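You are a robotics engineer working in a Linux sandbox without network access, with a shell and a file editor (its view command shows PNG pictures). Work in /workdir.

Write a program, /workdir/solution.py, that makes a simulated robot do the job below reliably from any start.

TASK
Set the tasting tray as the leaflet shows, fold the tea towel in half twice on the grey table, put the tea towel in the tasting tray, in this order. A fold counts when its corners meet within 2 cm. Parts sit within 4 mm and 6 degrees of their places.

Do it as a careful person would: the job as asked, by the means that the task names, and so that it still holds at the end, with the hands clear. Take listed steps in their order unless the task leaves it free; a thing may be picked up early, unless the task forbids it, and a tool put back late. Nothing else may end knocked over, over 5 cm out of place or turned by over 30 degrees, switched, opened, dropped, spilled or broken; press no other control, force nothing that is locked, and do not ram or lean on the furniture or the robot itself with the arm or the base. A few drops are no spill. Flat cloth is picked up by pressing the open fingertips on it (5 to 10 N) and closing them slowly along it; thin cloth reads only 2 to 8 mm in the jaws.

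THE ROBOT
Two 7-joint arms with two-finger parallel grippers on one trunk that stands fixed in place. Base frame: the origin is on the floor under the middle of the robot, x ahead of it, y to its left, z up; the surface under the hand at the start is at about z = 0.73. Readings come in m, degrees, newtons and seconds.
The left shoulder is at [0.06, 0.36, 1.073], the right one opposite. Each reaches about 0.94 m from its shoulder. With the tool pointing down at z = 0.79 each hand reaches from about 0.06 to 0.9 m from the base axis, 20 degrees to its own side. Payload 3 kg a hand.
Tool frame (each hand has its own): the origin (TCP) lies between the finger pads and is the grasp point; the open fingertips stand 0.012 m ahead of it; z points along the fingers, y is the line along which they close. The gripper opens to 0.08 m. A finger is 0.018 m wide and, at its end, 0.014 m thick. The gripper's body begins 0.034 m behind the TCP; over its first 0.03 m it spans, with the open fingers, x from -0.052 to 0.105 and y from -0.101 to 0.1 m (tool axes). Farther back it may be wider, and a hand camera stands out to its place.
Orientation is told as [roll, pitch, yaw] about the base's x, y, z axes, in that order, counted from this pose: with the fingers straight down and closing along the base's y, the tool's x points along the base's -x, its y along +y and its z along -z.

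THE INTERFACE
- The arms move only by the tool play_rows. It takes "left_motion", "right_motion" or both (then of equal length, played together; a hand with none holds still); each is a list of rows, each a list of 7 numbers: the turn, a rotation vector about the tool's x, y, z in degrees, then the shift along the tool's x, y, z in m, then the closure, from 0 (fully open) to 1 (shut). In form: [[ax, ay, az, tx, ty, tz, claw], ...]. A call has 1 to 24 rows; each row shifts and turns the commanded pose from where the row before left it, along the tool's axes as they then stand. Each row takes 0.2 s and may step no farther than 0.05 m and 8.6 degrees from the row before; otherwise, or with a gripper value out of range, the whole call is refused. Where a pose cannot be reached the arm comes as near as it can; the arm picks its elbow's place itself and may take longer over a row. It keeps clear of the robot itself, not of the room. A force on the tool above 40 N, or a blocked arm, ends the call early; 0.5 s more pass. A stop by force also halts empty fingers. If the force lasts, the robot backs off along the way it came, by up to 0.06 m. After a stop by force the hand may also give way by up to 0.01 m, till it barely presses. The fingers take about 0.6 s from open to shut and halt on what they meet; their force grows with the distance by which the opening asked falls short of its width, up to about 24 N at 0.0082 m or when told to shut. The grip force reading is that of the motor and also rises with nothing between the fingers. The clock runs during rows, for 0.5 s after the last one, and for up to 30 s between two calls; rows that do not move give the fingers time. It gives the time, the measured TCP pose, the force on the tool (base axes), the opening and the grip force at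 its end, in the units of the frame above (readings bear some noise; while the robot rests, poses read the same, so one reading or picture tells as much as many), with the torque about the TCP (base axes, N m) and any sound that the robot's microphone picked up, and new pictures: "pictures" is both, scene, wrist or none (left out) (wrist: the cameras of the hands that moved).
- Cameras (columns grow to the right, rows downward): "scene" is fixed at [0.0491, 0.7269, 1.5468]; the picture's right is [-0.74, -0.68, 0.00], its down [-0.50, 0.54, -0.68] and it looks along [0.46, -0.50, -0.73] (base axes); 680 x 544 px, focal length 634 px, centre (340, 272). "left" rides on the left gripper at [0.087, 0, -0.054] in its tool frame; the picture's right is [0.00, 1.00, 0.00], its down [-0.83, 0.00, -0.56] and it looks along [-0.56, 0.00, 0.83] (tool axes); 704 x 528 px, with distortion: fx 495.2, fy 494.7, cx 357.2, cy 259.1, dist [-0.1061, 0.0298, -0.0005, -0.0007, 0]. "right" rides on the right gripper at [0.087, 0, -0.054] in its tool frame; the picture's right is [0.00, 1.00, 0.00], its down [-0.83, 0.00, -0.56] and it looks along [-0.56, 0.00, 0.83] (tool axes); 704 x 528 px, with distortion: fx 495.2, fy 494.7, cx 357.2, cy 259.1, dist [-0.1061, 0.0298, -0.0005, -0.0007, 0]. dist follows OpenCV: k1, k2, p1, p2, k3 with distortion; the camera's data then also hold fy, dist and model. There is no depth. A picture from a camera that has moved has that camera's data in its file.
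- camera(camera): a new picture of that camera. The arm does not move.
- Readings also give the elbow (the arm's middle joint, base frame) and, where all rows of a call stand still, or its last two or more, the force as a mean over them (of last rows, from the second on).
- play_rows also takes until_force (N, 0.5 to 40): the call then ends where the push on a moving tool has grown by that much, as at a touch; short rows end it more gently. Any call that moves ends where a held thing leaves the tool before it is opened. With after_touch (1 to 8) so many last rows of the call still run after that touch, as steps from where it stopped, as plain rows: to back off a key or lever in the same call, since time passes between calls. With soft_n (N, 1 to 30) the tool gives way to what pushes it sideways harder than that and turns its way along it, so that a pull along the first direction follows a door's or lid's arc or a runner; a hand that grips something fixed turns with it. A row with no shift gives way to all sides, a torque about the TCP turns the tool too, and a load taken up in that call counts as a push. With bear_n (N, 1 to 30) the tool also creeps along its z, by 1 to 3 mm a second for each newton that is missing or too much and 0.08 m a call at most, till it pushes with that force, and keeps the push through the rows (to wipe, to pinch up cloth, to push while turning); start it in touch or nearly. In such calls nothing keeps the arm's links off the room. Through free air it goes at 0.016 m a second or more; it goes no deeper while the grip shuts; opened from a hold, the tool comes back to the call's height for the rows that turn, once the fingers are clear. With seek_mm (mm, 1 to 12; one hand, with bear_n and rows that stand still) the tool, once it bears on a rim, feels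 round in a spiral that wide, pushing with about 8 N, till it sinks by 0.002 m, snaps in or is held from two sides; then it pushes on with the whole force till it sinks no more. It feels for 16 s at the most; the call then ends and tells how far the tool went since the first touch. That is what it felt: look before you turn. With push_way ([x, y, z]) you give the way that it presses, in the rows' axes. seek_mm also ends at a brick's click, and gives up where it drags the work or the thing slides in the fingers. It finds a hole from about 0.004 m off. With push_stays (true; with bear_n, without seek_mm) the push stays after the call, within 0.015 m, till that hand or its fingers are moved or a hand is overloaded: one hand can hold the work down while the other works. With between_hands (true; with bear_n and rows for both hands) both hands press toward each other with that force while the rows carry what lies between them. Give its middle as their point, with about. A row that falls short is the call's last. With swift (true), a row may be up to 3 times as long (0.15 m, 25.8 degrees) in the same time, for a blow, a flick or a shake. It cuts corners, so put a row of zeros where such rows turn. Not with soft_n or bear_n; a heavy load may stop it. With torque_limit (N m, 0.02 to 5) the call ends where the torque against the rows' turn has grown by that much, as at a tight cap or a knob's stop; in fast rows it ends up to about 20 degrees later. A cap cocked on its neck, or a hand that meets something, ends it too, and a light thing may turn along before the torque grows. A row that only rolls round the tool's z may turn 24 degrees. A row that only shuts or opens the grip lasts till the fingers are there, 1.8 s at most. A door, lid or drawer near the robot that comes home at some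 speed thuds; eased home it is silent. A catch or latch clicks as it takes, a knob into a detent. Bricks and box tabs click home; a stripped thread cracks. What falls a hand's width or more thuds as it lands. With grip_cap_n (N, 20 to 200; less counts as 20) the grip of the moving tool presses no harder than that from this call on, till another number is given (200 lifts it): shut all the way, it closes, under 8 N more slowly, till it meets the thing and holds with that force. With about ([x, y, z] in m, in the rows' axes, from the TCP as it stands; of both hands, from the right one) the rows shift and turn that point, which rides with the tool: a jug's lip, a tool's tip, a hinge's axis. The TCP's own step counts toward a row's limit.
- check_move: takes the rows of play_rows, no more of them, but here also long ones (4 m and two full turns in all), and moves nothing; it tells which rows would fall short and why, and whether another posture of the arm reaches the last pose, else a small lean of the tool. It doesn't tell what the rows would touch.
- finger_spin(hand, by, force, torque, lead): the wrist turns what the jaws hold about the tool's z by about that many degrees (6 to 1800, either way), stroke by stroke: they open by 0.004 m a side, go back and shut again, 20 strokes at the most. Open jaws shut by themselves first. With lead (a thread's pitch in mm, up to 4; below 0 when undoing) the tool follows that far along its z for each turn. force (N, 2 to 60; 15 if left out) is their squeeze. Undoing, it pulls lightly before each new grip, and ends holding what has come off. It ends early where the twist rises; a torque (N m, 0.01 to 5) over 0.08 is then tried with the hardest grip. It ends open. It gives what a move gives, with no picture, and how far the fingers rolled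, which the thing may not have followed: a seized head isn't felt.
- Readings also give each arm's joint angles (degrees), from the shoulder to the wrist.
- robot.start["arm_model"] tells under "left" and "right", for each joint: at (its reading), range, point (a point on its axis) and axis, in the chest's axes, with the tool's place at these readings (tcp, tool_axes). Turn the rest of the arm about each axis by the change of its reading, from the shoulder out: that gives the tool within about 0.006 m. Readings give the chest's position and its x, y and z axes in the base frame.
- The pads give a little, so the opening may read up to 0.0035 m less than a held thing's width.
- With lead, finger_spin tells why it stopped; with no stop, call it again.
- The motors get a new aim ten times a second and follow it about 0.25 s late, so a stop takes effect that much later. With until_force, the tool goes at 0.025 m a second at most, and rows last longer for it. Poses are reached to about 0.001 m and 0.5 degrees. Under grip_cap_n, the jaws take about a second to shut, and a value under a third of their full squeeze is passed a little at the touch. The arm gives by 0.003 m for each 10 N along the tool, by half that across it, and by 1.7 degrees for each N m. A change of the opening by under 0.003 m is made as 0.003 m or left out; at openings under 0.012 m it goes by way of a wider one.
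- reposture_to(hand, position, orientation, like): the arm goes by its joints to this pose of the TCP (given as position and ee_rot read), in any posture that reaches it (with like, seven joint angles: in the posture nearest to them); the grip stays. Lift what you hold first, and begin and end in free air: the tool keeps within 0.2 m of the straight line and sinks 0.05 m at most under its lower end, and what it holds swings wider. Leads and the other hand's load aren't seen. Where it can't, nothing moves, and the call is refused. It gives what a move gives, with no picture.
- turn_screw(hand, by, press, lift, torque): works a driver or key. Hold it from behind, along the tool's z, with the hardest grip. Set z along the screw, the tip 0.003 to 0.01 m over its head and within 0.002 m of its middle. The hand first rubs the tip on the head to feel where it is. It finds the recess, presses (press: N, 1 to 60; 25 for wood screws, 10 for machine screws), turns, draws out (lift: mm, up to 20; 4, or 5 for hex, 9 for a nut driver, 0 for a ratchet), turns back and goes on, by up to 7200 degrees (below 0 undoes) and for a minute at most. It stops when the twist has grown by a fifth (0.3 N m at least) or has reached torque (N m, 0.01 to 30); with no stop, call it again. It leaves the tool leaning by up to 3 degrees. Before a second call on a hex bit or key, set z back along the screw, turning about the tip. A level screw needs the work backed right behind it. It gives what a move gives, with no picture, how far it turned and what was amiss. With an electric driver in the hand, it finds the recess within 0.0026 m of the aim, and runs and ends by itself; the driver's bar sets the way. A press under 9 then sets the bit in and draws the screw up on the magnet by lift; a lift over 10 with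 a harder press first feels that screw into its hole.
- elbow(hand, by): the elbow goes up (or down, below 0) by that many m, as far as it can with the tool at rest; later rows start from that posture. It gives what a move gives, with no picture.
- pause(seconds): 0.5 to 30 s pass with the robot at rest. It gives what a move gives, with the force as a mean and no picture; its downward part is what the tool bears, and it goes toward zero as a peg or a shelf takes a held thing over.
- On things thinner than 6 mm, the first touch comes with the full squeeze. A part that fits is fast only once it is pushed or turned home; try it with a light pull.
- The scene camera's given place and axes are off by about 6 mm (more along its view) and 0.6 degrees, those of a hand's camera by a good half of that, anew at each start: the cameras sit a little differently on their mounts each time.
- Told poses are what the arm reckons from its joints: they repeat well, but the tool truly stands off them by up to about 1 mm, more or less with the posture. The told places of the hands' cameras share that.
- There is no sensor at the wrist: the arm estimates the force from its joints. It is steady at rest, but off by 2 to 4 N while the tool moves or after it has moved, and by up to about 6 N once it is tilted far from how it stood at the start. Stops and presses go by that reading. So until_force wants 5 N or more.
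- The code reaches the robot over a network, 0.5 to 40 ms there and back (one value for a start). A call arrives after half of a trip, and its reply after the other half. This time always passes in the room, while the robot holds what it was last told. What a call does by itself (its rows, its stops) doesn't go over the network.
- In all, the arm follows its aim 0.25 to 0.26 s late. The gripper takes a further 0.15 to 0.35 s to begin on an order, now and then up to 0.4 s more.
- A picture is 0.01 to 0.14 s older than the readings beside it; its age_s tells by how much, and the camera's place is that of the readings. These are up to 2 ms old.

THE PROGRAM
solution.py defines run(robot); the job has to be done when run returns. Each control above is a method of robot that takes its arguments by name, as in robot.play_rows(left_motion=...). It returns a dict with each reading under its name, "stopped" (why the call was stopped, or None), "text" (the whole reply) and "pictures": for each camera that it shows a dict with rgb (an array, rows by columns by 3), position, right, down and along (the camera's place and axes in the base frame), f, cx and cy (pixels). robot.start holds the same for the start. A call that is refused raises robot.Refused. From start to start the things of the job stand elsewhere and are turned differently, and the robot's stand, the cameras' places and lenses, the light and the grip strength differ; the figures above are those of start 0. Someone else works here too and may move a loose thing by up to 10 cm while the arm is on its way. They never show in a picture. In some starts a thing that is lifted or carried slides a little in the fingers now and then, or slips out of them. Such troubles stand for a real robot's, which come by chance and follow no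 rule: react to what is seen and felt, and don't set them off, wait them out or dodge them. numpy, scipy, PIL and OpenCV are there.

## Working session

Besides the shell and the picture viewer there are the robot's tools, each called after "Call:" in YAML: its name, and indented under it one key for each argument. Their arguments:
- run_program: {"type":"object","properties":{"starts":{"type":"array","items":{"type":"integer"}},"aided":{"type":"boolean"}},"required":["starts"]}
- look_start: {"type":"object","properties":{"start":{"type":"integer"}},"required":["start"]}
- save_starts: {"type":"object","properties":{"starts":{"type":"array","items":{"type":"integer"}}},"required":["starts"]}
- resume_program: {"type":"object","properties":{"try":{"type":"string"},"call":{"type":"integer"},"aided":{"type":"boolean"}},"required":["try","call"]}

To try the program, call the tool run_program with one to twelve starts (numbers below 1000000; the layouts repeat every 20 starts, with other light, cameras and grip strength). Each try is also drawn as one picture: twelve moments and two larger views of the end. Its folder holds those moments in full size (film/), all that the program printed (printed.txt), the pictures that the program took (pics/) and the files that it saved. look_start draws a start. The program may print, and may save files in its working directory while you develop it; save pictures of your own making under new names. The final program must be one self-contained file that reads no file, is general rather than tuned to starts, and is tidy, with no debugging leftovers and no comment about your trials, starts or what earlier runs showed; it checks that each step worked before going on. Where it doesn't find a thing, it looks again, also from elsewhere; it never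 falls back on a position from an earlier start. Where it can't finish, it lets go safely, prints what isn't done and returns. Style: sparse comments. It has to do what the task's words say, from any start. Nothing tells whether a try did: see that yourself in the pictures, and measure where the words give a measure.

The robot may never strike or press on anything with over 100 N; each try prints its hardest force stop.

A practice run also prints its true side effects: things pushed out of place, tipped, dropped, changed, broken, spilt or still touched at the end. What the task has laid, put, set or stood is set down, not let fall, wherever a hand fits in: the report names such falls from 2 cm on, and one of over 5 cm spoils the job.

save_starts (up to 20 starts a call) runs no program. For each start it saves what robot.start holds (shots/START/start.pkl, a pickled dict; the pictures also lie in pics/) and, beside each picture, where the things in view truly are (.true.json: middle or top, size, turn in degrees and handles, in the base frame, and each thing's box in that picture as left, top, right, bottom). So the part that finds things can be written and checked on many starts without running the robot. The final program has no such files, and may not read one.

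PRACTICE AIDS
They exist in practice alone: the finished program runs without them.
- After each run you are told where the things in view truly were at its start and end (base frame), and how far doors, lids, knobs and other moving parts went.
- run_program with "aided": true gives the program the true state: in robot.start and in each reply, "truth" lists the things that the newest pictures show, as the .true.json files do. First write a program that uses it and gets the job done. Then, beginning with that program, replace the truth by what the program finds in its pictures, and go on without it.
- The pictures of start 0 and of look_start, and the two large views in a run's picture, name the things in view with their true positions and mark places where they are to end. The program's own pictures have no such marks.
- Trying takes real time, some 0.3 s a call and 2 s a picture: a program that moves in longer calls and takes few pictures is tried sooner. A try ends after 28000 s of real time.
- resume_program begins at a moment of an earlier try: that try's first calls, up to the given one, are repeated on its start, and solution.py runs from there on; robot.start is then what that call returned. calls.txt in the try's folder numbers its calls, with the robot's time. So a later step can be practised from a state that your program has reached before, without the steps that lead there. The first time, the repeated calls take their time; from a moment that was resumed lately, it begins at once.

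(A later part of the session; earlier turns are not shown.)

View /workdir/view/a.png

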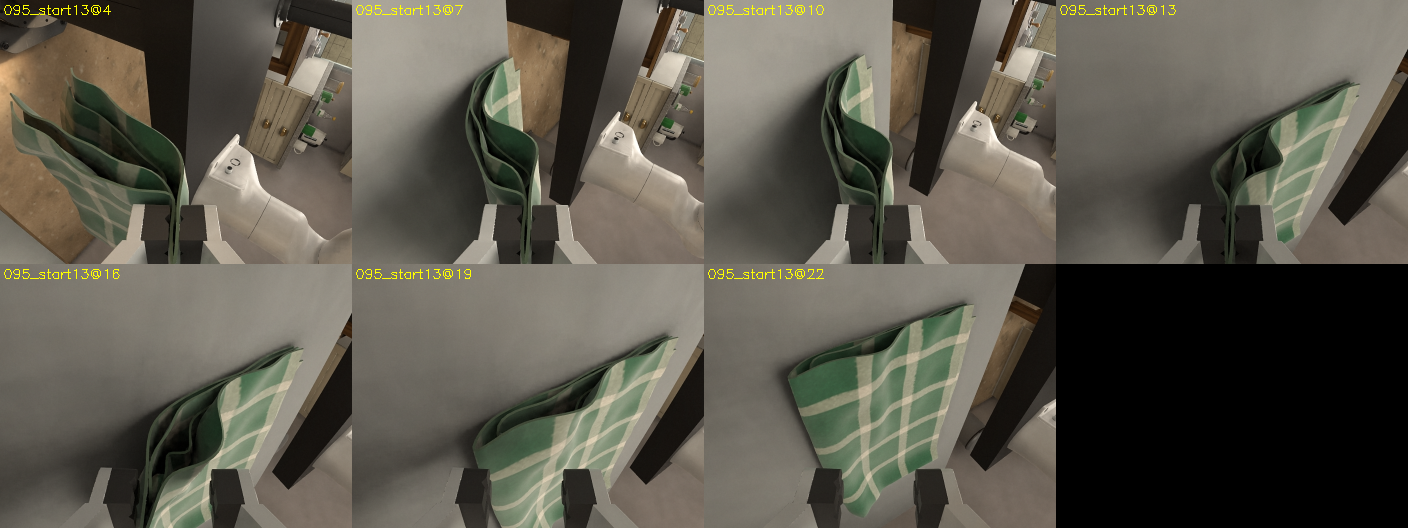

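```bash
cd /workdir; wc -l src/*.py; cat src/60_towel.py
```

```text
   75 src/00_head.py
  147 src/10_view.py
  261 src/20_parts.py
  288 src/30_arms.py
  360 src/40_tray.py
  141 src/50_cloth.py
  473 src/60_towel.py
 1745 total

# ---------------------------------------------------------------- folding the towel

# Axes to lean the hand about: any, the one that keeps both fingertips equally high, and the pinched ridge.
ANY, LEVEL, RIDGE = tuple(range(0, 360, 30)), (90, 270), (0, 180)
FACING = {"left": -90.0, "right": 90.0}
OUTWARD = {"left": np.array([0.0, 1.0]), "right": np.array([0.0, -1.0])}


@dataclass
class Grip:
    xy: np.ndarray
    yaw: float
    opening: float = 0.05
    still: tuple = (0.0, 0.0)


def sides(corners):
    """Lengths of the left, far, right and near side."""
    return np.linalg.norm(np.roll(corners, -1, 0) - corners, axis=1)


def diagonals(corners):
    return np.linalg.norm(corners[:2] - corners[2:], axis=1)


def crease(corners):
    """(middle, heading, length) of the line that best folds the left corners onto the right ones, and each half's length."""
    middle, spans = corners.mean(0), corners[:2] - corners[:1:-1]
    offset = (corners[1] + corners[2] - corners[0] - corners[3]) / 2
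    guess = heading(offset)
    turn = min(np.arange(guess - 10, guess + 10, 0.1), key=lambda t: (offset @ way(t + 90)) ** 2 + np.mean((spans @ way(t)) ** 2))
    return middle, turn, np.linalg.norm(offset), np.linalg.norm(spans, axis=1).mean() / 2


def splay(gap):
    """The pitch that keeps the wrists apart."""
    return -19 * ramp(gap, 0.27, 0.17)


def pair(middle, stages):
    """Both hands on one ridge, cameras outward, at each (height, gap, way from the right hand to the left)."""
    paths = {hand: [] for hand in HANDS}
    for height, gap, turn in stages:
        for hand, yaw in (("left", turn - 180), ("right", turn)):
            paths[hand].append((at(np.asarray(middle) - gap / 2 * way(yaw), height), tool(yaw, splay(gap))))
    return paths


def abreast(y, gap, places):
    """Points for both hands, side by side, at each (x, height)."""
    return {hand: [at(np.array([x, y]) + gap / 2 * OUTWARD[hand], z) for x, z in places] for hand in HANDS}


class TowelFolder:
    def __init__(self, bench):
        self.bench, self.arms = bench, bench.arms
        self.folds = 0
        self.tips_tried = 0
        self.spreads = 0
        self.pulls = 0
        self.crimped = False
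        self.lined_up = False
        self.place = bench.tray.spot(0.13, 0.5)

    # The free part of the table: from its near edge to the leaflet, and leftwards from the tray.
    @property
    def near(self):
        edge = self.bench.near_edge
        return edge[0] + edge[1] * (self.right + 0.3) if edge else self.bench.tray.row[0] - 0.093

    @property
    def far(self):
        feet = [self.bench.leaflet_x(self.right + y) for y in (0.05, 0.45)] if self.bench.leaflet else []
        return min(feet + [self.near + 0.42])

    @property
    def right(self):
        return max(self.bench.tray.spot(ahead, 0.105)[1] for ahead in (-0.04, 0.32))

    @property
    def lane(self):
        return float(np.clip(0.52, self.near + 0.17, self.far - 0.17))

    def centre_line(self, room):
        """Where both arms work easily on something that needs this much room from the tray."""
        return max(self.right + room, np.interp(self.near, (0.25, 0.47), (-0.02, 0.08)))

    def posture(self, hand, point, yaw, bearings=ANY, pitch=0.0):
        """(cost, axes) with the least lean that the arm needs here, about one of these axes."""
        body = hand_points(0.05)
        body = body[body[:, 2] < -0.03]
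        best = (np.inf, None)
        for lean in range(0, 41 if bearings == LEVEL else 76, 5):
            if lean / 40 > best[0]:
                break
            for bearing in bearings if lean else (0,):
                axes = Rotation.from_rotvec(np.radians(lean) * np.r_[way(yaw + bearing), 0]).as_matrix() @ tool(yaw, pitch)
                effort = strain(hand, point, axes)
                cost = lean / (15 if bearings == LEVEL else 40) + effort ** 2 + 10 * max(0.0, effort - 0.7)
                if cost < best[0]:
                    points = body @ axes.T + point
                    over = points[points[:, 0] > self.near - 0.01, 2].min(initial=2) - TABLE
                    cost += 10 * ramp(min(self.bench.room(points), over), 0.01, -0.01)
                    best = min(best, (cost, axes), key=lambda b: b[0])
        return best

    def yaw(self, hand):
        return heading(self.arms.axes(hand)[:, 1]) - 90

    def holding(self, hand):
        return self.arms.opening[hand] == 0 and 0.0008 < self.arms.width(hand) < 0.025

    def lead(self, paths, yaws, step=0.03, bearings=ANY, pitch=0.0):
        """Carry the towel along straight legs."""
        poses = {hand: [] for hand in paths}
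        last = {hand: self.arms.point(hand) for hand in paths}
        for goals in zip(*paths.values()):
            count = int(max(np.linalg.norm(goal - last[hand]) for hand, goal in zip(paths, goals)) / 0.15) + 1
            for hand, goal in zip(paths, goals):
                points = np.linspace(last[hand], goal, count + 1)[1:]
                poses[hand] += [(p, self.posture(hand, p, yaws[hand], bearings, pitch)[1]) for p in points]
                last[hand] = goal
        self.carry(poses, step)

    def carry(self, poses, step):
        stopped = self.arms.follow(poses, step)
        if stopped or not all(map(self.holding, poses)):
            raise Trouble(f"the towel was not carried through ({stopped})")
        if any(np.linalg.norm(self.arms.point(hand) - path[-1][0]) > 0.02 for hand, path in poses.items()):
            raise Trouble("a hand fell short with the towel")

    def press(self, hands, depth):
        """Feel down for the cloth and press on it; a stop ends the press of both hands, so both touch first."""
        arms = self.arms
        for hand in hands:
            if not arms.move(hand, at(arms.point(hand), 0.004), step=0.004, until_force=8):
                raise Trouble("the fingers did not reach the towel")
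        arms.shift(hands, -depth * UP)
        note("   press", [(round((arms.point(h)[2] - TABLE) * 1e3, 1), round(arms.force(h)[2])) for h in hands])

    def work_fingers(self, openings, still):
        """Open or shut slowly while pressing; a stop by force halts the fingers, so go on after it."""
        for _ in range(3):
            stroke = max(abs(self.arms.width(hand) - opening) for hand, opening in openings.items())
            if stroke < 0.012 or not self.arms.grip_each(openings, int(stroke / 0.0037), still):
                break
            note("  halted", [self.arms.width(h) for h in openings])
        self.arms.grip_each(openings)

    def bite(self, depth, still):
        """Press, shut the fingers and lift a little; still tells for each hand which finger keeps its place."""
        arms, hands = self.arms, list(still)
        self.press(hands, depth)
        self.work_fingers(dict.fromkeys(hands, 0.0), still)
        if all(map(self.holding, hands)):
            arms.shift(hands, 0.02 * UP, 0.005)
        note("  pinched", [arms.width(h) for h in hands])
        if not all(map(self.holding, hands)):
            self.let_go(hands)
            raise Trouble("the towel is not in the fingers")

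    def hover(self, grips, pile=0.025):
        """Bring the fingers just over the cloth; pile is how high it may lie there."""
        for hand, grip in grips.items():
            self.arms.opening[hand] = grip.opening
            axes = self.posture(hand, at(grip.xy, 0.013), grip.yaw, LEVEL)[1]
            self.bench.travel(hand, at(grip.xy, pile + 0.05), axes, step=0.048)
            self.arms.move(hand, at(grip.xy, pile + 0.015), axes, 0.02)

    def pinch(self, grips, pile=0.025, depth=0.0025):
        self.hover(grips, pile)
        self.bite(depth, {hand: grip.still for hand, grip in grips.items()})

    def tip_grip(self, hand, tip):
        """Across a narrow tip, else along one of its edges."""
        self.tips_tried += 1
        xy = tip.point + 0.02 * tip.inward
        turns = (0, 180) if tip.angle < 65 and self.tips_tried % 3 else (45, 135, -45, -135)
        yaw = min((wrap(heading(tip.inward) + turn) for turn in turns),
                  key=lambda y: self.posture(hand, at(xy, 0.013), y, LEVEL)[0] + abs(y - FACING[hand] / 2) / 200)
        note("  tip", hand, (tip.point * 1e3).round(), round(tip.angle), round(yaw))
        return {hand: Grip(xy, yaw)}

    def lift_off(self, hands):
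        self.arms.follow({h: [(p, self.posture(h, p, self.yaw(h))[1])] for h in hands for p in [self.arms.point(h) + 0.07 * UP]}, 0.02)

    def let_go(self, hands):
        self.arms.grip(hands, 0.045)
        self.lift_off(hands)

    def cloth_at(self, hand, xy, distance, yaw=0.0):
        view = self.bench.look_at(hand, at(xy + 0.11 * distance * way(yaw)), distance, yaw)
        return Cloth(view, Grid.around(xy, 0.42, 0.001), self.bench.tray)

    def look(self):
        """The whole towel, with both hands clear of it."""
        bench = self.bench
        elsewhere = [bench.tray.spot(*spot) for spot in ((0.13, 0.5), (0.18, 0.05), (0.2, 0.75), (0.0, 0.3), (0.35, 0.3))]
        for xy in [self.place] + elsewhere:
            for distance in ((0.52, 0.42, 0.34)[self.folds], 0.56, 0.62):
                hand, other = HANDS if xy[1] > self.right + 0.03 else HANDS[::-1]
                if dist(self.arms.point(other), PARK[other]) > 0.02:
                    bench.park(other)
                cloth = self.cloth_at(hand, xy, distance)
                if cloth.area < 0.004:
                    break
                self.place = xy = cloth.middle
                if cloth.whole or distance > 0.6:
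                    return cloth
        raise Trouble("the towel was not found")

    def fetch(self, cloth):
        """Bring the towel over from the tray's side."""
        self.bench.park("left")
        self.pinch({"right": Grip(cloth.deepest(), 90.0, 0.04)}, 0.06)
        above = at((self.lane, self.right + 0.3), 0.45)
        self.lead({"right": [at(self.arms.point("right"), 0.45), above, at(above, 0.07)]}, FACING)
        self.let_go(["right"])
        self.place = above[:2]

    def trail(self, height):
        """Let the towel hang from the left hand and draw it over the table's edge; the tip of its tail is then a corner."""
        start = np.array([self.near, max(self.right + 0.14, -0.12)])
        held = self.arms.point("left")
        self.lead({"left": [at(held, 0.25), at((held[:2] + start) / 2, 0.48), at(start - [0.05, 0], 0.48), at(start - [0.05, 0], height)]}, FACING, 0.04)
        self.arms.wait(0.5)
        rec(self, "hang")
        path = ((0.12, 0.05, height), (0.24, 0.15, height - 0.02), (0.27, 0.31, 0.2), (0.27, 0.44, 0.06))
        self.lead({"left": [at(start + [x, y], z) for x, y, z in path]}, FACING, 0.03)
        self.place = start + [0.2, 0.26]
        return self.arms.point("left")

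    def open_out(self, cloth):
        """Get hold of two opposite corners and lay the towel down as two triangles."""
        arms = self.arms
        if self.posture("left", at(cloth.deepest(), 0.013), -90, LEVEL)[0] > 4:
            return self.fetch(cloth)
        tip = cloth.farthest(cloth.middle + [0.05, 0])
        first = cloth.deepest() if self.folds else tip.point + 0.06 * tip.inward
        self.pinch({"left": Grip(first, min(heading(tip.inward), wrap(heading(tip.inward) + 180), key=lambda y: abs(y + 45)))}, 0.04)
        self.folds = self.spreads = 0
        end = self.trail(0.22 if cloth.area > 0.045 else 0.28)
        for least in (0.39, 0.37, 0.3):
            self.let_go(["left"])
            tail = self.look().farthest(end)
            rec(self, "tail", tail=tail.point, length=dist(tail.point, end), angle=tail.angle)
            self.pinch(self.tip_grip("left", tail), 0.035)
            end = self.trail(0.33)
            tail = self.cloth_at("right", self.place - [0.04, 0.1], 0.46, 20).farthest(end)
            rec(self, "tail", tail=tail.point, length=dist(tail.point, end), angle=tail.angle)
            if dist(tail.point, end) > least:
                break
            self.bench.park("right")
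        else:
            raise Trouble("the towel does not hang out")
        self.pinch(self.tip_grip("right", tail), 0.035)
        gap = dist(*map(arms.point, HANDS))
        y, end = self.centre_line(0.37), np.clip(0.36, self.near + 0.05, self.far - 0.29)
        self.lead({hand: [arms.point(hand) + 0.08 * UP] for hand in HANDS}, {hand: self.yaw(hand) for hand in HANDS})
        self.lead(abreast(y - 0.03, gap, [(self.lane, 0.35)]), FACING)
        gap = self.tauten(0.56)
        rec(self, "diagonal", gap=gap)
        gap -= 0.008 + 0.3 * max(0.0, gap - LONG)
        self.lead(abreast(y, gap, [(self.far - 0.03, 0.32)] + self.downhill(end, 0.025)), FACING)
        self.let_go(HANDS)
        self.place = np.array([end + 0.12, y])

    def downhill(self, end, height):
        """From before the leaflet towards the robot, gently at first so that the tail trails."""
        return [(end + (self.far - 0.03 - end) * run, height + (0.27 - height) * drop)
                for run, drop in ((1, 1), (0.68, 0.8), (0.38, 0.54), (0.14, 0.24), (0, 0))]

    def over_edge(self, y, gap, hang, yaws, end, height, pitch=0.0):
        """Let the cloth down in front of the table and draw it over the edge, so that its tail cannot tuck under."""
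        self.lead(abreast(y, gap, [(self.near - 0.035, hang + 0.05)]), yaws, 0.03, RIDGE, pitch)
        self.arms.wait(0.5)
        reach = hang - 0.06
        places = [(-0.03, reach), (0.5 * reach, max(0.6 * reach, height + 0.03)), (reach, height + 0.018), (end, height)]
        self.lead(abreast(y, gap, [(self.near + x, z) for x, z in places]), yaws, 0.02, RIDGE, pitch)

    def edge_grip(self, cloth, tip, along, side):
        """At this end of a long edge, which runs along from it with the towel on that side."""
        ring = cloth.outline[np.abs(np.linalg.norm(cloth.outline - tip, axis=1) - 0.058) < 0.002]
        border = unit(ring[(ring @ side).argmax()] - tip) if len(ring) else side
        if border @ along < 0.45:
            return Grip(tip + 0.013 * along + 0.028 * side, heading(along), 0.036)
        return Grip(tip + 0.025 * unit(along + border), heading(along), 0.045)

    def tauten(self, longest, force=6):
        """Draw the hands apart until the towel between them is straight; returns their gap."""
        arms = self.arms
        line = arms.point("left") - arms.point("right")
        arms.shift(["left"], unit(line) * (longest - np.linalg.norm(line)), 0.005, until_force=force)
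        note("  span", round(np.linalg.norm(line), 3), round(dist(*map(arms.point, HANDS)), 3), [arms.width(h) for h in HANDS])
        return dist(*map(arms.point, HANDS))

    def spread(self, cloth, ends, side):
        """Hang the towel from its far long edge and lay it flat, the same face up."""
        arms = self.arms
        self.spreads, self.pulls, self.crimped = self.spreads + 1, 0, False
        right, left = sorted(ends, key=lambda p: p[1])
        along = unit(left - right)
        grips = {"left": self.edge_grip(cloth, left, -along, side), "right": self.edge_grip(cloth, right, along, side)}
        self.pinch(grips)
        rec(self, "edge", grips={h: [g.xy, g.yaw, g.opening] for h, g in grips.items()})
        gap, y = dist(*map(arms.point, HANDS)), self.centre_line(0.27)
        self.lead({hand: [arms.point(hand) + np.r_[0.05 * side, 0.12]] for hand in HANDS}, {hand: self.yaw(hand) for hand in HANDS})
        self.lead(abreast(y, gap, [(self.lane, 0.34)]), FACING)
        gap = self.tauten(LONG - 0.02) - 0.008
        rec(self, "hung")
        self.over_edge(y, gap, SHORT, FACING, 0.3, 0.045)
        # A step back on the way down turns the pinched border outward; opening under pressure then undoes the pinch.
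        self.lead(abreast(y, gap, [(self.near + x, z) for x, z in ((0.3, 0.034), (0.292, 0.019), (0.3, 0.019))]), FACING, 0.008, LEVEL)
        rec(self, "laid")
        self.press(HANDS, 0.002)
        self.work_fingers(dict.fromkeys(HANDS, 0.036), dict.fromkeys(HANDS, (-1.0, 0.0)))
        self.lift_off(HANDS)
        self.place = np.array([self.near + 0.18, y])

    def crimp(self, corners):
        """Raise a low ridge behind each far corner and draw it out again; that takes out an upward curl."""
        self.crimped = True
        along, side = unit(corners[1] - corners[2]), unit(corners[0] + corners[3] - corners[1] - corners[2])
        self.hover({"left": Grip(corners[1] - 0.018 * along + 0.035 * side, heading(-along)),
                    "right": Grip(corners[2] + 0.018 * along + 0.035 * side, heading(along))})
        self.press(HANDS, 0.002)
        for opening in (0.034, 0.07):
            self.work_fingers(dict.fromkeys(HANDS, opening), dict.fromkeys(HANDS, side))
        self.lift_off(HANDS)

    def square_up(self, corners):
        """Press on the ends of the shorter diagonal and draw them apart."""
        arms = self.arms
        self.pulls += 1
        lengths = diagonals(corners)
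        ends = dict(zip(HANDS, corners[lengths.argmin()::2]))
        ways = {hand: unit(end - corners.mean(0)) for hand, end in ends.items()}
        self.hover({hand: Grip(ends[hand] - 0.04 * ways[hand], FACING[hand], 0.012) for hand in HANDS})
        self.press(HANDS, 0.002)
        pull = np.ptp(lengths) / 2 + 0.008
        arms.follow({hand: [(arms.point(hand) + np.r_[pull / 2 * ways[hand], 0], arms.axes(hand))] for hand in HANDS}, 0.002)
        rec(self, "pulled", pull=pull)
        self.lift_off(HANDS)

    def slide(self, hand, xy, yaw, goals):
        """Press the open fingers on the cloth and slide it through these (xy, yaw)."""
        arms = self.arms
        arms.opening[hand] = 0.08
        self.bench.travel(hand, at(xy, 0.07), tool(yaw), step=0.048)
        arms.move(hand, at(xy, 0.035), tool(yaw), 0.02)
        self.press([hand], 0.001)
        height = arms.point(hand)[2] - TABLE
        arms.follow({hand: [(at(p, height), tool(turned)) for p, turned in goals]}, 0.012)
        note("   slid", arms.force(hand))
        arms.shift([hand], 0.07 * UP, 0.02)

    def fold(self, corners):
        """Pinch a ridge between the left and the right half, let both hang, and lay them down one on the other."""
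        arms = self.arms
        opening, depth, near, far = ((0.045, 0.004, 0.007, 0.007), V["fold2"])[self.folds]
        middle, turn, width, half = crease(corners)
        middle, gap = middle + (near - far) / 2 * way(turn), width - near - far
        arms.opening = dict.fromkeys(HANDS, opening)
        arms.follow({hand: [(at(arms.point(hand), 0.3), tool(FACING[hand] - 45))] for hand in HANDS}, 0.048)
        arms.follow({hand: [(p + np.r_[0.12 * OUTWARD[hand], 0.05], axes), (p, axes), (at(p, 0.07), axes)]
                     for hand, [(p, axes)] in pair(middle, [(0.2, gap, turn)]).items()})
        goal = pair(middle, [(0.034, gap, turn)])
        for _ in range(2):
            stopped = arms.follow(goal, 0.02)
            if not stopped and all(dist(arms.point(hand), goal[hand][0][0]) < 0.002 for hand in HANDS):
                break
        else:
            raise Trouble("the hands did not reach the fold")
        self.bite(depth, dict.fromkeys(HANDS, (0.0, 0.0)))
        rec(self, "held")
        self.folds += 1
        gap = dist(*map(arms.point, HANDS)) + 0.001
        y = self.centre_line(0.14 + gap / 2)
        self.carry(pair(middle, [(half + 0.045, gap, turn)]), 0.02)
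        self.carry(pair((middle[0], (y + middle[1]) / 2), [(half + 0.05, gap, 45), (half + 0.05, gap, 90)]), 0.03)
        rec(self, "hung")
        self.over_edge(y, gap, half, FACING, half + 0.025, 0.022, splay(gap))
        rec(self, "laid")
        self.place, self.lined_up = np.array([self.near + 0.03 + half / 2, y]), False
        arms.grip(HANDS, 0.02)
        arms.shift(HANDS, np.array([0.04, 0, 0.002]), 0.01)
        arms.shift(HANDS, 0.08 * UP)

    def line_up(self, corners):
        """Slide the packet beside the tray, with its last fold towards the tray."""
        tray, middle = self.bench.tray, corners.mean(0)
        facing = heading(corners[1] + corners[2] - corners[0] - corners[3])
        self.place, self.lined_up = tray.spot(0.175, 0.22), True
        self.bench.park("left")
        self.slide("right", middle, facing + 180, [((middle + self.place) / 2 + [0, 0.02], tray.yaw + 90), (self.place, tray.yaw + 90)])

    def put_in_tray(self, corners):
        """Take the packet by its last fold and draw it over the tray's side."""
        arms, tray = self.arms, self.bench.tray
        onward = unit(corners[2] + corners[3] - corners[0] - corners[1])
        self.bench.park("left")
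        self.pinch({"right": Grip((corners[2] + corners[3]) / 2 - 0.019 * onward, heading(onward) + 90, 0.05, -onward)}, depth=0.003)
        rec(self, "held")
        self.place = tray.spot(0.185, 0)
        path = [at(tray.spot(0.185, left), height) for left, height in ((0.18, 0.09), (0.12, 0.09), (0.03, 0.07), (-0.05, 0.03))]
        self.lead({"right": path}, {"right": tray.yaw}, 0.015)
        arms.grip(["right"], 0.025)
        arms.shift(["right"], np.r_[0.018 * way(tray.yaw - 90), 0.004], 0.006)
        arms.shift(["right"], 0.07 * UP, 0.02)

    def is_rectangle(self, cloth, corners, width, length, slack, ragged):
        turn = heading(corners[0] + corners[1] - corners[2] - corners[3]) - 90
        return (cloth.whole and abs(turn) < 20 and cloth.raggedness(corners) < ragged
                and np.abs(sides(corners) - [width, length] * 2).max() < slack)

    def step(self):
        """Look, and do what the towel's shape calls for; returns whether it lies folded in the tray."""
        cloth = self.look()
        corners = cloth.corners()
        note("LOOK", self.folds, "area %.4f" % cloth.area, cloth.whole, (sides(corners) * 1e3).round(), (diagonals(corners) * 1e3).round(), "rag %.0f" % (cloth.raggedness(corners) * 1e3), spy(self, False))
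        rec(self, "look", False, corners=corners, folds=self.folds, area=cloth.area, rag=cloth.raggedness(corners))
        if self.folds == 2 and self.bench.tray.gap(cloth.middle) < -0.05:
            return True
        if self.folds == 2 and self.lined_up and self.is_rectangle(cloth, corners, LONG / 2, SHORT / 2, 0.05, 0.04):
            self.put_in_tray(corners)
        elif self.folds == 2 and self.is_rectangle(cloth, corners, SHORT / 2, LONG / 2, 0.05, 0.04):
            self.line_up(corners)
        elif self.folds == 1 and self.is_rectangle(cloth, corners, LONG / 2, SHORT, 0.04, 0.04):
            self.fold(corners)
        elif self.is_rectangle(cloth, corners, SHORT, LONG, 0.04, 0.035) and not self.crimped:
            self.crimp(corners)
        elif self.is_rectangle(cloth, corners, SHORT, LONG, 0.022, V["rag"]):
            self.folds = 0
            if np.ptp(diagonals(corners)) > 0.007 and self.pulls < 3:
                self.square_up(corners)
            else:
                self.fold(corners)
        elif not self.folds and self.spreads < 3 and (edge := cloth.long_edge()):
            self.spread(cloth, *edge)
        else:
            self.open_out(cloth)
        return False

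    def recover(self):
        """Lower what is held onto the table and get the hands clear."""
        arms = self.arms
        held = [hand for hand in HANDS if self.holding(hand)]
        for hand in HANDS:
            if hand not in held:
                if arms.point(hand)[2] < TABLE + 0.1:
                    self.let_go([hand])
                arms.move(hand, arms.point(hand) + np.r_[0.12 * OUTWARD[hand], 0.05])
        if held:
            middle = np.mean([arms.point(hand) for hand in held], axis=0)
            self.place = np.array([self.lane, np.clip(middle[1], self.right + 0.27, self.right + 0.45)])
            if middle[2] > TABLE + 0.1 or middle[0] < self.near + 0.1:
                places = {hand: arms.point(hand)[:2] + self.place - middle[:2] for hand in held}
                for height in (max(middle[2] - TABLE, 0.3), 0.06):
                    arms.follow({h: [(p, self.posture(h, p, self.yaw(h))[1])] for h in held for p in [at(places[h], height)]}, 0.03)
            self.let_go(held)
        for hand in HANDS:
            arms.untangle(hand)

    def run(self):
        for _ in range(40):
            try:
                if self.step():
                    return
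            except Trouble as trouble:
                note("TROUBLE", trouble)
                self.recover()
        raise Trouble("the towel could not be folded")
```

```bash
cd /workdir; cat src/30_arms.py; cat dev/dbg.py; cat dev/r2.py; cat dev/x1.py; cat dev/xs.py; cat rs mk f4
```

```text
# ---------------------------------------------------------------- the arms

def hand_points(width):
    """The hand with its camera, in the tool's axes."""
    tip = block((-0.009, 0.009), (width / 2, width / 2 + 0.014), (-0.005, 0.012))
    root = block((-0.012, 0.012), (width / 2 + 0.008, width / 2 + 0.026), (-0.034, -0.014))
    return np.r_[tip, root, tip * [1, -1, 1], root * [1, -1, 1],
                 block((-0.026, 0.026), (-0.103, 0.103), (-0.034, -0.034)),
                 block((-0.03, 0.03), (-0.103, 0.103), (-0.11, -0.07), 0.04),
                 block((-0.053, -0.026), (-0.019, 0.019), (-0.08, -0.043), 0.013),
                 block((0.072, 0.112), (-0.016, 0.016), (-0.08, -0.044), 0.014),
                 block((0.03, 0.07), (0, 0), (-0.07, -0.07), 0.02),
                 block((-0.05, 0.05), (-0.05, 0.05), (-0.26, -0.11), 0.05)]


def strain(hand, point, axes):
    """0 where the arm stands easily, over 1 where it cannot stand."""
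    reach = point - 0.207 * axes[:, 2] - SHOULDER[hand]
    outward = unit(reach - axes[:, 2] * (reach @ axes[:, 2]))
    span = np.linalg.norm(reach - 0.088 * outward)
    twist = np.degrees(np.arctan2(np.cross(-axes[:, 0], outward) @ axes[:, 2], -axes[:, 0] @ outward))
    inward = twist if hand == "right" else -twist
    return max(0.0, (0.29 - span) / 0.075, (span - 0.64) / 0.07, (-inward - 85) / 28, (inward - 120) / 50)


def own_yaw(hand, yaw):
    """This yaw, counted within the range of the hand's last joint."""
    middle = 50 if hand == "right" else -50
    return middle + wrap(yaw - middle)


def between(a, b, t):
    turn = Rotation.from_matrix(a[1].T @ b[1]).as_rotvec()
    return a[0] + (b[0] - a[0]) * t, a[1] @ Rotation.from_rotvec(turn * t).as_matrix()


class Arms:
    def __init__(self, robot):
        self.robot, self.now = robot, robot.start
        self.opening = {h: 0.08 if self.width(h) > 0.07 else 0.0 for h in HANDS}
        self.mount = {h: np.zeros(6) for h in HANDS}
        self.lens = {h: np.linalg.inv(frame(*self.pose(h))) @ camera_frame(self.now["pictures"][h]) for h in HANDS}

    def point(self, hand):
        return np.array(self.now[hand + "_position"], float)

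    def axes(self, hand):
        roll, pitch, yaw = self.now[hand + "_ee_rot"]
        return tool(yaw, pitch, roll)

    def pose(self, hand):
        return self.point(hand), self.axes(hand)

    def width(self, hand):
        return self.now[hand + "_gripper_width"]

    def force(self, hand):
        return np.array(self.now[hand + "_contact_force"], float)

    def look(self, hand):
        picture = self.robot.camera(camera=hand)["pictures"][hand]
        return View(picture, self.lens[hand], self.width(hand), self.mount[hand])

    def play(self, rows, **options):
        """Play rows for each hand; returns why they stopped early, if they did."""
        for k in range(0, len(next(iter(rows.values()))), 24):
            motions = {hand + "_motion": some[k:k + 24] for hand, some in rows.items()}
            self.now = self.robot.play_rows(pictures="none", **motions, **options)
            if self.now["stopped"]:
                return self.now["stopped"]
        return None

    def follow(self, paths, step=0.04, **options):
        """Lead each hand through its (point, axes) poses, in step with the other."""
        last = {hand: self.pose(hand) for hand in paths}
        rows = {hand: [] for hand in paths}
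        for goals in zip(*paths.values()):
            legs = {hand: (last[hand], (np.asarray(p, float), axes)) for hand, (p, axes) in zip(paths, goals)}
            count = int(np.ceil(max(max(np.linalg.norm(b[0] - a[0]) / step, 1e-3,
                                        np.degrees(Rotation.from_matrix(a[1].T @ b[1]).magnitude()) / 8)
                                    for a, b in legs.values())))
            for hand, leg in legs.items():
                for k in range(count):
                    (p, axes), (q, turned) = between(*leg, k / count), between(*leg, (k + 1) / count)
                    turn = Rotation.from_matrix(axes.T @ turned).as_rotvec(degrees=True)
                    rows[hand].append([*turn.tolist(), *((q - p) @ axes).tolist(), 1 - self.opening[hand] / 0.08])
                last[hand] = leg[1]
        return self.play(rows, **options)

    def move(self, hand, point, axes=None, step=0.04, **options):
        return self.follow({hand: [(point, self.axes(hand) if axes is None else axes)]}, step, **options)

    def shift(self, hands, by, step=0.04, **options):
        return self.follow({h: [(self.point(h) + by, self.axes(h))] for h in hands}, step, **options)

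    def settle(self, hand, point, axes, step=0.02):
        for _ in range(3):
            stopped = self.move(hand, point, axes, step)
            if stopped or np.linalg.norm(self.point(hand) - point) < 0.0007:
                return stopped
        return None

    def grip(self, hands, opening, rows=1):
        return self.grip_each(dict.fromkeys(hands, opening), rows)

    def grip_each(self, openings, rows=1, still=None):
        """Set each hand's opening; the finger on the side that its still points to keeps its place."""
        steps = {}
        for hand, opening in openings.items():
            side = np.sign(np.dot(still[hand], self.axes(hand)[:2, 1])) if still else 0
            widths = np.linspace(min(self.width(hand), 0.08), opening, rows + 1)
            # Rows with a shift, however slight, do not wait for the fingers, which then move evenly.
            steps[hand] = [[0.0, 0.0, 0.0, 0.0, float((a - b) / 2 * side), 5e-5 * (-1) ** k * (rows > 1), float(np.clip(1 - b / 0.08, 0, 1))]
                           for k, (a, b) in enumerate(zip(widths, widths[1:]))]
            self.opening[hand] = opening
        return self.play(steps)

    def wait(self, seconds):
        self.now = self.robot.pause(seconds=seconds)

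    def untangle(self, hand):
        """Near its limits an arm swings the elbow out and keeps it there; bring it back in free air."""
        joints = self.now[hand + "_joint angles"]
        if abs(joints[2]) > 60 or abs(joints[0]) > 90:
            try:
                self.now = self.robot.reposture_to(hand=hand, position=PARK[hand].tolist(), orientation=[0, 0, 0],
                                                   like=[0, -20, 0, 140, 0, 60, 0])
            except self.robot.Refused:
                pass


class Bench:
    """What is known of the table, and how to move over it."""

    def __init__(self, robot):
        self.arms = Arms(robot)
        self.tray = None
        self.near_edge = None
        self.leaflet = None
        self.loose = {}
        self.seated = []

    def foot_of(self, part):
        return at(self.tray.pocket(part.pocket), part.seat) if part in self.seated else self.loose.get(part)

    def leaflet_x(self, y):
        return self.leaflet[0] + self.leaflet[1] * y

    def room(self, points, without=()):
        """The least gap between these points and the things on the table."""
        height, gaps = points[:, 2] - TABLE, [np.ones(len(points))]
        for part in LEAFLET_ORDER:
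            foot = self.foot_of(part)
            if foot is not None and part not in without:
                gaps.append(np.maximum(np.linalg.norm(points[:, :2] - foot[:2], axis=1) - part.radius,
                                       points[:, 2] - foot[2] - part.height))
        if self.tray and "tray" not in without:
            local = self.tray.local(points)
            gaps.append(np.maximum(self.tray.gap(points), height - np.where(local[:, 0] > 0.04, WALL, DECK)))
        if self.leaflet and self.tray:
            before = (self.leaflet_x(points[:, 1]) + 0.5 * height - points[:, 0]) * 0.89 - 0.004
            gaps.append(np.max([before, height - 0.27, 0.11 - self.tray.local(points)[:, 1]], axis=0))
        return float(np.min(gaps))

    def travel(self, hand, point, axes, load=None, without=(), margin=0.012, step=0.04):
        """Go up, across and down, as low as clears everything; it ends higher if there is no room."""
        arms = self.arms
        body = hand_points(max(arms.width(hand), arms.opening[hand]))
        body = body if load is None else np.r_[body, load]
        point = np.array(point, float)
        while self.room(body @ axes.T + point, without) < min(margin, 0.008) and point[2] < 1.12:
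            point[2] += 0.004
        start, goal = arms.pose(hand), (point, axes)
        detours = [0.0] if load is None or dist(start[0], point) < 0.1 else [0.0, 0.05, 0.1]
        sideways = np.cross(UP, unit((point - start[0]) * [1, 1, 0])) * np.sign(start[0][1] - point[1])
        yaws = [own_yaw(hand, heading(r[:, 1]) - 90) for r in (start[1], axes)]

        def route(level, detour):
            a, b = ((np.r_[p[:2], max(p[2], level)], r) for p, r in (start, goal))
            if np.ptp(yaws) > 165:
                return [a, ((a[0] + b[0]) / 2, tool(np.mean(yaws))), b]
            return [a] + [(p + detour * sideways, r) for p, r in (between(a, b, t) for t in (0.3, 0.8)) if detour] + [b]

        def clear(poses):
            for a, b in zip(poses, poses[1:]):
                turn = np.degrees(Rotation.from_matrix(a[1].T @ b[1]).magnitude())
                for t in np.linspace(0, 1, int(max(dist(a[0], b[0]) / 0.012, turn / 6)) + 2):
                    p, r = between(a, b, t)
                    if self.room(body @ r.T + p, without) <= margin:
                        return False
            return True

        routes = (route(level, d) for level in np.arange(min(start[0][2], point[2]), 1.12, 0.01) for d in detours)
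        path = next(filter(clear, routes), route(1.12, 0.0))
        path = ([path[0]] * 2 if path[0][0][2] > start[0][2] + 0.002 else []) + path[1:]
        path += [path[-1], goal] if path[-1][0][2] > point[2] + 0.002 else []
        stopped = arms.follow({hand: path}, step)
        if stopped or np.linalg.norm(arms.point(hand) - point) > 0.012:
            raise Trouble(f"the {hand} hand did not arrive ({stopped})")

    def park(self, hand):
        self.travel(hand, PARK[hand], tool())
        self.arms.untangle(hand)

    def viewpoint(self, hand, target, distance, yaw=0.0, pitch=30.0):
        """A pose with the target in the middle of the hand's picture."""
        def cost(pose, change):
            tight = ramp(self.room(hand_points(0.08) @ pose[1].T + pose[0]), 0.03, 0.0)
            return change + 3 * strain(hand, *pose) ** 2 + 9 * tight

        options = []
        for turn in (0, -20, 20):
            for lean in range(-15, 56, 5):
                axes = tool(yaw + turn, lean)
                pose = (target - axes @ (LENS + distance * LENS_AXIS), axes)
                options.append((cost(pose, abs(lean - pitch) / 30 + abs(turn) / 30), pose))
        return min(options, key=lambda o: o[0])[1]

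    def look_at(self, hand, target, distance, yaw=0.0, pitch=30.0):
        self.arms.opening[hand] = 0.08
        self.travel(hand, *self.viewpoint(hand, target, distance, yaw, pitch), margin=0.025, step=0.048)
        return self.arms.look(hand)

    def find_tray(self):
        places = [(0.5, -0.33), (0.42, -0.42), (0.62, -0.3), (0.4, -0.15), (0.6, -0.55), (0.55, 0.0), (0.45, -0.65)]
        for xy in ([self.tray.row] if self.tray else []) + places:
            view = self.look_at("right", at(xy), 0.48)
            score, tray = spot_tray(view, Grid.around(xy, 0.36, 0.001), self.seated)
            note("tray", round(score, 2), tray)
            if score > 0.5:
                self.tray = tray
                return view
        raise Trouble("the tray was not found")

    def note_borders(self, view):
        low = self.tray.spot(0, 0.12) - [0.22, 0]
        edge, leaflet = spot_borders(view, Grid(low, low + [0.7, 0.55], 0.001))
        self.near_edge, self.leaflet = edge or self.near_edge, leaflet or self.leaflet

    def calibrate(self, hand, views, marks_in, layout, slack):
        """Fit the camera's offset on its mount; marks_in(view) gives the points of the layout that a view shows."""
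        mount = self.arms.mount[hand]
        counts = {}
        for depth in (0.0, -0.005, 0.005, -0.01, 0.01):
            mount[:] = [0, 0, depth, 0, 0, 0]
            counts[depth] = sum(len(marks_in(view)) for view in views)
            if counts[depth] >= 2.5 * len(views):
                break
        mount[2] = max(counts, key=counts.get)
        for _ in range(2):
            marks = [marks_in(view) for view in views]
            if sum(len(m) > 1 for m in marks) < len(views) - 1:
                return False
            fitted, misfit = fit_mount(list(zip(views, marks)), mount, layout, slack)
            note("mount", hand, np.round(fitted * 1e3, 1), round(misfit, 2), [len(m) for m in marks], counts)
            if misfit > 1.5:
                return False
            mount[:] = fitted
        return True

    def calibrate_right(self):
        """On the tray's pockets."""
        for _ in range(3):
            views = [self.find_tray()]
            views += [self.look_at("right", at(self.tray.row, DECK), distance, yaw, 15)
                      for yaw, distance in ((75, 0.24), (-75, 0.24), (0, 0.2))]
            layout = {k: at(self.tray.pocket(k), DECK) for k in range(3)}
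            if self.calibrate("right", views, lambda view: fit_pockets(view, self.tray)[1], layout, 0.05):
                self.tray = fit_pockets(views[-1], self.tray)[0] or self.tray
                return
        raise Trouble("the views of the tray do not agree")

    def calibrate_left(self):
        """On the loose parts, whose places the right hand's camera has given."""
        self.park("right")
        known = {part: foot + UP * part.face[0][0] for part, foot in self.loose.items()}
        target = np.mean(sorted(known.values(), key=lambda p: dist(p, SHOULDER["left"]))[:3], axis=0)
        views = [self.look_at("left", target, distance, yaw, 15) for yaw, distance in ((0, 0.42), (-100, 0.27), (-30, 0.25))]

        def marks_in(view):
            feet = {part: fit_part(view, part, foot) for part, foot in self.loose.items() if view.sees(known[part])}
            return {part: foot + UP * part.face[0][0] for part, foot in feet.items()
                    if foot is not None and dist(foot, known[part]) < 0.025}

        self.calibrate("left", views, marks_in, known, 0.002)
        self.park("left")




import time as _time, pickle as _pickle
_log = open("log.txt", "w", buffering=1)
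_trace = open("trace.txt", "w", buffering=1)
_t0 = _time.time()
_n = [0, 0.0]
np.set_printoptions(suppress=True, linewidth=200, legacy="1.25")
def note(*a):
    print("%4.0f %4.0f #%d" % (_time.time() - _t0, _n[1], _n[0]), *a, file=_log)
class Traced:
    def __init__(self, robot):
        self._r = robot; self.start = robot.start; self.Refused = robot.Refused; self.truth = {}
        self._see(robot.start)
        try: _pickle.dump(Arms(robot).lens, open("lens.pkl", "wb"))
        except Exception: pass
    def _see(self, r):
        for t in r.get("truth") or []:
            if "centre" in t or t["name"] not in self.truth: self.truth[t["name"]] = t
    def __getattr__(self, name):
        f = getattr(self._r, name)
        def g(**k):
            r = f(**k); _n[0] += 1; self.last = r; _n[1] = r.get("time", _n[1]); self._see(r)
            s = "#%d %.1f %s " % (_n[0], _n[1], name)
            for h in ("left", "right"):
                if h + "_motion" in k:
                    m = np.array(k[h + "_motion"])
                    s += "%s[%d %s c%.2f] p%s r%s f%s w%.4f g%.0f " % (h[0].upper(), len(m), (m[:, 3:6].sum(0) * 1e3).round(1), m[-1, 6], np.array(r[h + "_position"]), np.array(r[h + "_ee_rot"]), np.array(r[h + "_contact_force"]), r[h + "_gripper_width"], r[h + "_grip_force"])
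            s += str({a: b for a, b in k.items() if "motion" not in a and a != "pictures"}) + " " + str(r.get("stopped") or "")
            extra = [l for l in r.get("text", "").splitlines() if l.strip() and not l.startswith(("left_", "right_", "time", "chest", "stopped", "right joints", "left joints"))]
            print(s, *([] if name == "camera" else extra), file=_trace)
            return r
        return g
TRUE = dict(zip([p.name for p in LEAFLET_ORDER], ['tasting cup', 'infuser basket', 'cup lid', 'sand timer', 'leaf caddy', 'caddy lid']))
def spy(folder, shot=True):
    robot = folder.arms.robot
    if not robot.truth: return ""
    if shot: robot.camera(camera="scene")
    t = robot.truth.get("tea towel")
    if not t or "own_corners" not in t: return "?"
    c = np.array(t["own_corners"])
    return "T%s o%.2f S%d/%d" % (str((c * 1e3 - [0, 0, 730]).round().astype(int).tolist()).replace(" ", ""), t["lies_open"], round(max(np.linalg.norm(p - q) for p in c for q in c) * 1e3), round(max(dist(p, q) for p in c for q in c) * 1e3))
import json as _json
_data = open("data.txt", "w", buffering=1)
V = {}
def rec(folder, tag, shot=True, **k):
    robot = folder.arms.robot
    if shot and robot.truth: robot.camera(camera="scene")
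    t = robot.truth.get("tea towel") or {}
    A = folder.arms
    d = dict(tag=tag, n=_n[0], t=_n[1], T=t.get("own_corners"), top=t.get("top_z"), **{h: A.point(h).tolist() + A.now[h + "_ee_rot"] + [A.width(h)] for h in HANDS}, **k)
    print(_json.dumps(d, default=lambda a: np.asarray(a).tolist()), file=_data)
def draw_variants(rng):
    for k, o in CHOICES.items(): V[k] = o[rng.integers(len(o))]
def run(robot):
    bench = Bench(Traced(robot))
    try:
        bench.park("left")
        bench.calibrate_right()
        setter = TraySetter(bench)
        setter.survey(CUP)
        bench.calibrate_left()
        setter.run()
        _pickle.dump((bench.tray.row, bench.tray.yaw, bench.near_edge, bench.leaflet, bench.arms.mount, _n[0]), open("state.pkl", "wb"))
        f = TowelFolder(bench); t0 = _n[1]; done = 0
        note("TRAYDONE", bench.near_edge, bench.leaflet)
        rng = np.random.default_rng(int(abs(bench.tray.row[0]) * 1e7) % 100000); draw_variants(rng)
        while _n[1] - t0 < BUDGET + 100 * f.folds and done < CYCLES:
            try:
                if f.step():
                    done += 1; note("CYCLE", done)
                    if done < CYCLES: f.fetch(f.look())
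            except Trouble as t:
                note("TROUBLE", t); f.recover()
    except Trouble as t:
        note("GAVE UP", t)
def run(robot):
    b = restore(robot, RUN)
    f = TowelFolder(b)
    V.update(dict(fold2=(.08,.005,.007,.02), rag=.022), **VV)
    if PLACE: f.place = np.array(PLACE)
    f.folds = FOLDS
    for _ in range(STEPS):
        try:
            if f.step(): return
        except Trouble as t:
            note("TROUBLE", t); f.recover()
    c = f.look(); rec(f, "look", corners=c.corners(), rag=c.raggedness(c.corners()))
    exec(AFTER)
def run(robot):
    b = restore(robot, RUN); f = TowelFolder(b); A = f.arms
    def tell(tag):
        A.look("right"); A.robot.camera(camera="scene"); T = A.robot.truth["tea towel"]; t = np.array(T["own_corners"])
        note(tag, (t.mean(0) * 1e3).round(), ((t - t.mean(0)) * 1e3).round().astype(int).tolist(), "max %.0f" % (1e3 * max(np.linalg.norm(p - q) for p in t for q in t)), T.get("top_z"), [round(A.force(h)[2]) for h in HANDS])
    def go(dx, dz, step=.005): A.shift(HANDS, np.array([dx, 0, dz]), step); tell((dx, dz))
    def grip(w): A.grip(HANDS, w); tell(w)
    def tilt(deg, dx, dz):
        R = Rotation.from_euler("y", deg, degrees=True).as_matrix()
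        st = A.follow({h: [(A.point(h) + [dx, 0, dz], R @ A.axes(h))] for h in HANDS}, .005); tell(("tilt", deg, st))
    gap = dist(*map(A.point, HANDS)); y = f.centre_line(0.14 + gap / 2)
    def lead(*pl, step=.02): f.lead(abreast(y, gap, [(f.near + x, z) for x, z in pl]), FACING, step, RIDGE, splay(gap)); tell(pl[-1])
    def lean(*pl, step=.02):
        st = A.follow({h: [(at(np.array([f.near + x, y]) + gap / 2 * OUTWARD[h], z), Rotation.from_euler("y", d, degrees=True).as_matrix() @ tool(FACING[h], splay(gap))) for x, z, d in pl] for h in HANDS}, step); tell((pl[-1], st, A.point("left"), A.point("right")))
    exec(DO)
#!/bin/bash
# rs RUN STEPS [extra python]: build a towel-only resume program
cd /workdir; echo "RUN='$1'; STEPS=$2; VV={}; PLACE=None; FOLDS=0; AFTER=''; $3" > /tmp/cfg.py; ./mk dev/dbg.py dev/states.py dev/x1.py /tmp/cfg.py
#!/bin/bash
# usage: ./mk [extra files]  -> solution.py ; lib.py holds the sources without extras
cd /workdir; cat src/*.py > dev/lib.py; cat src/*.py "$@" > solution.py; python3 -m py_compile solution.py
#!/bin/bash
cd /workdir; ./rx dev/xs.py "RUN='012_start13'; DO='$1'"
```

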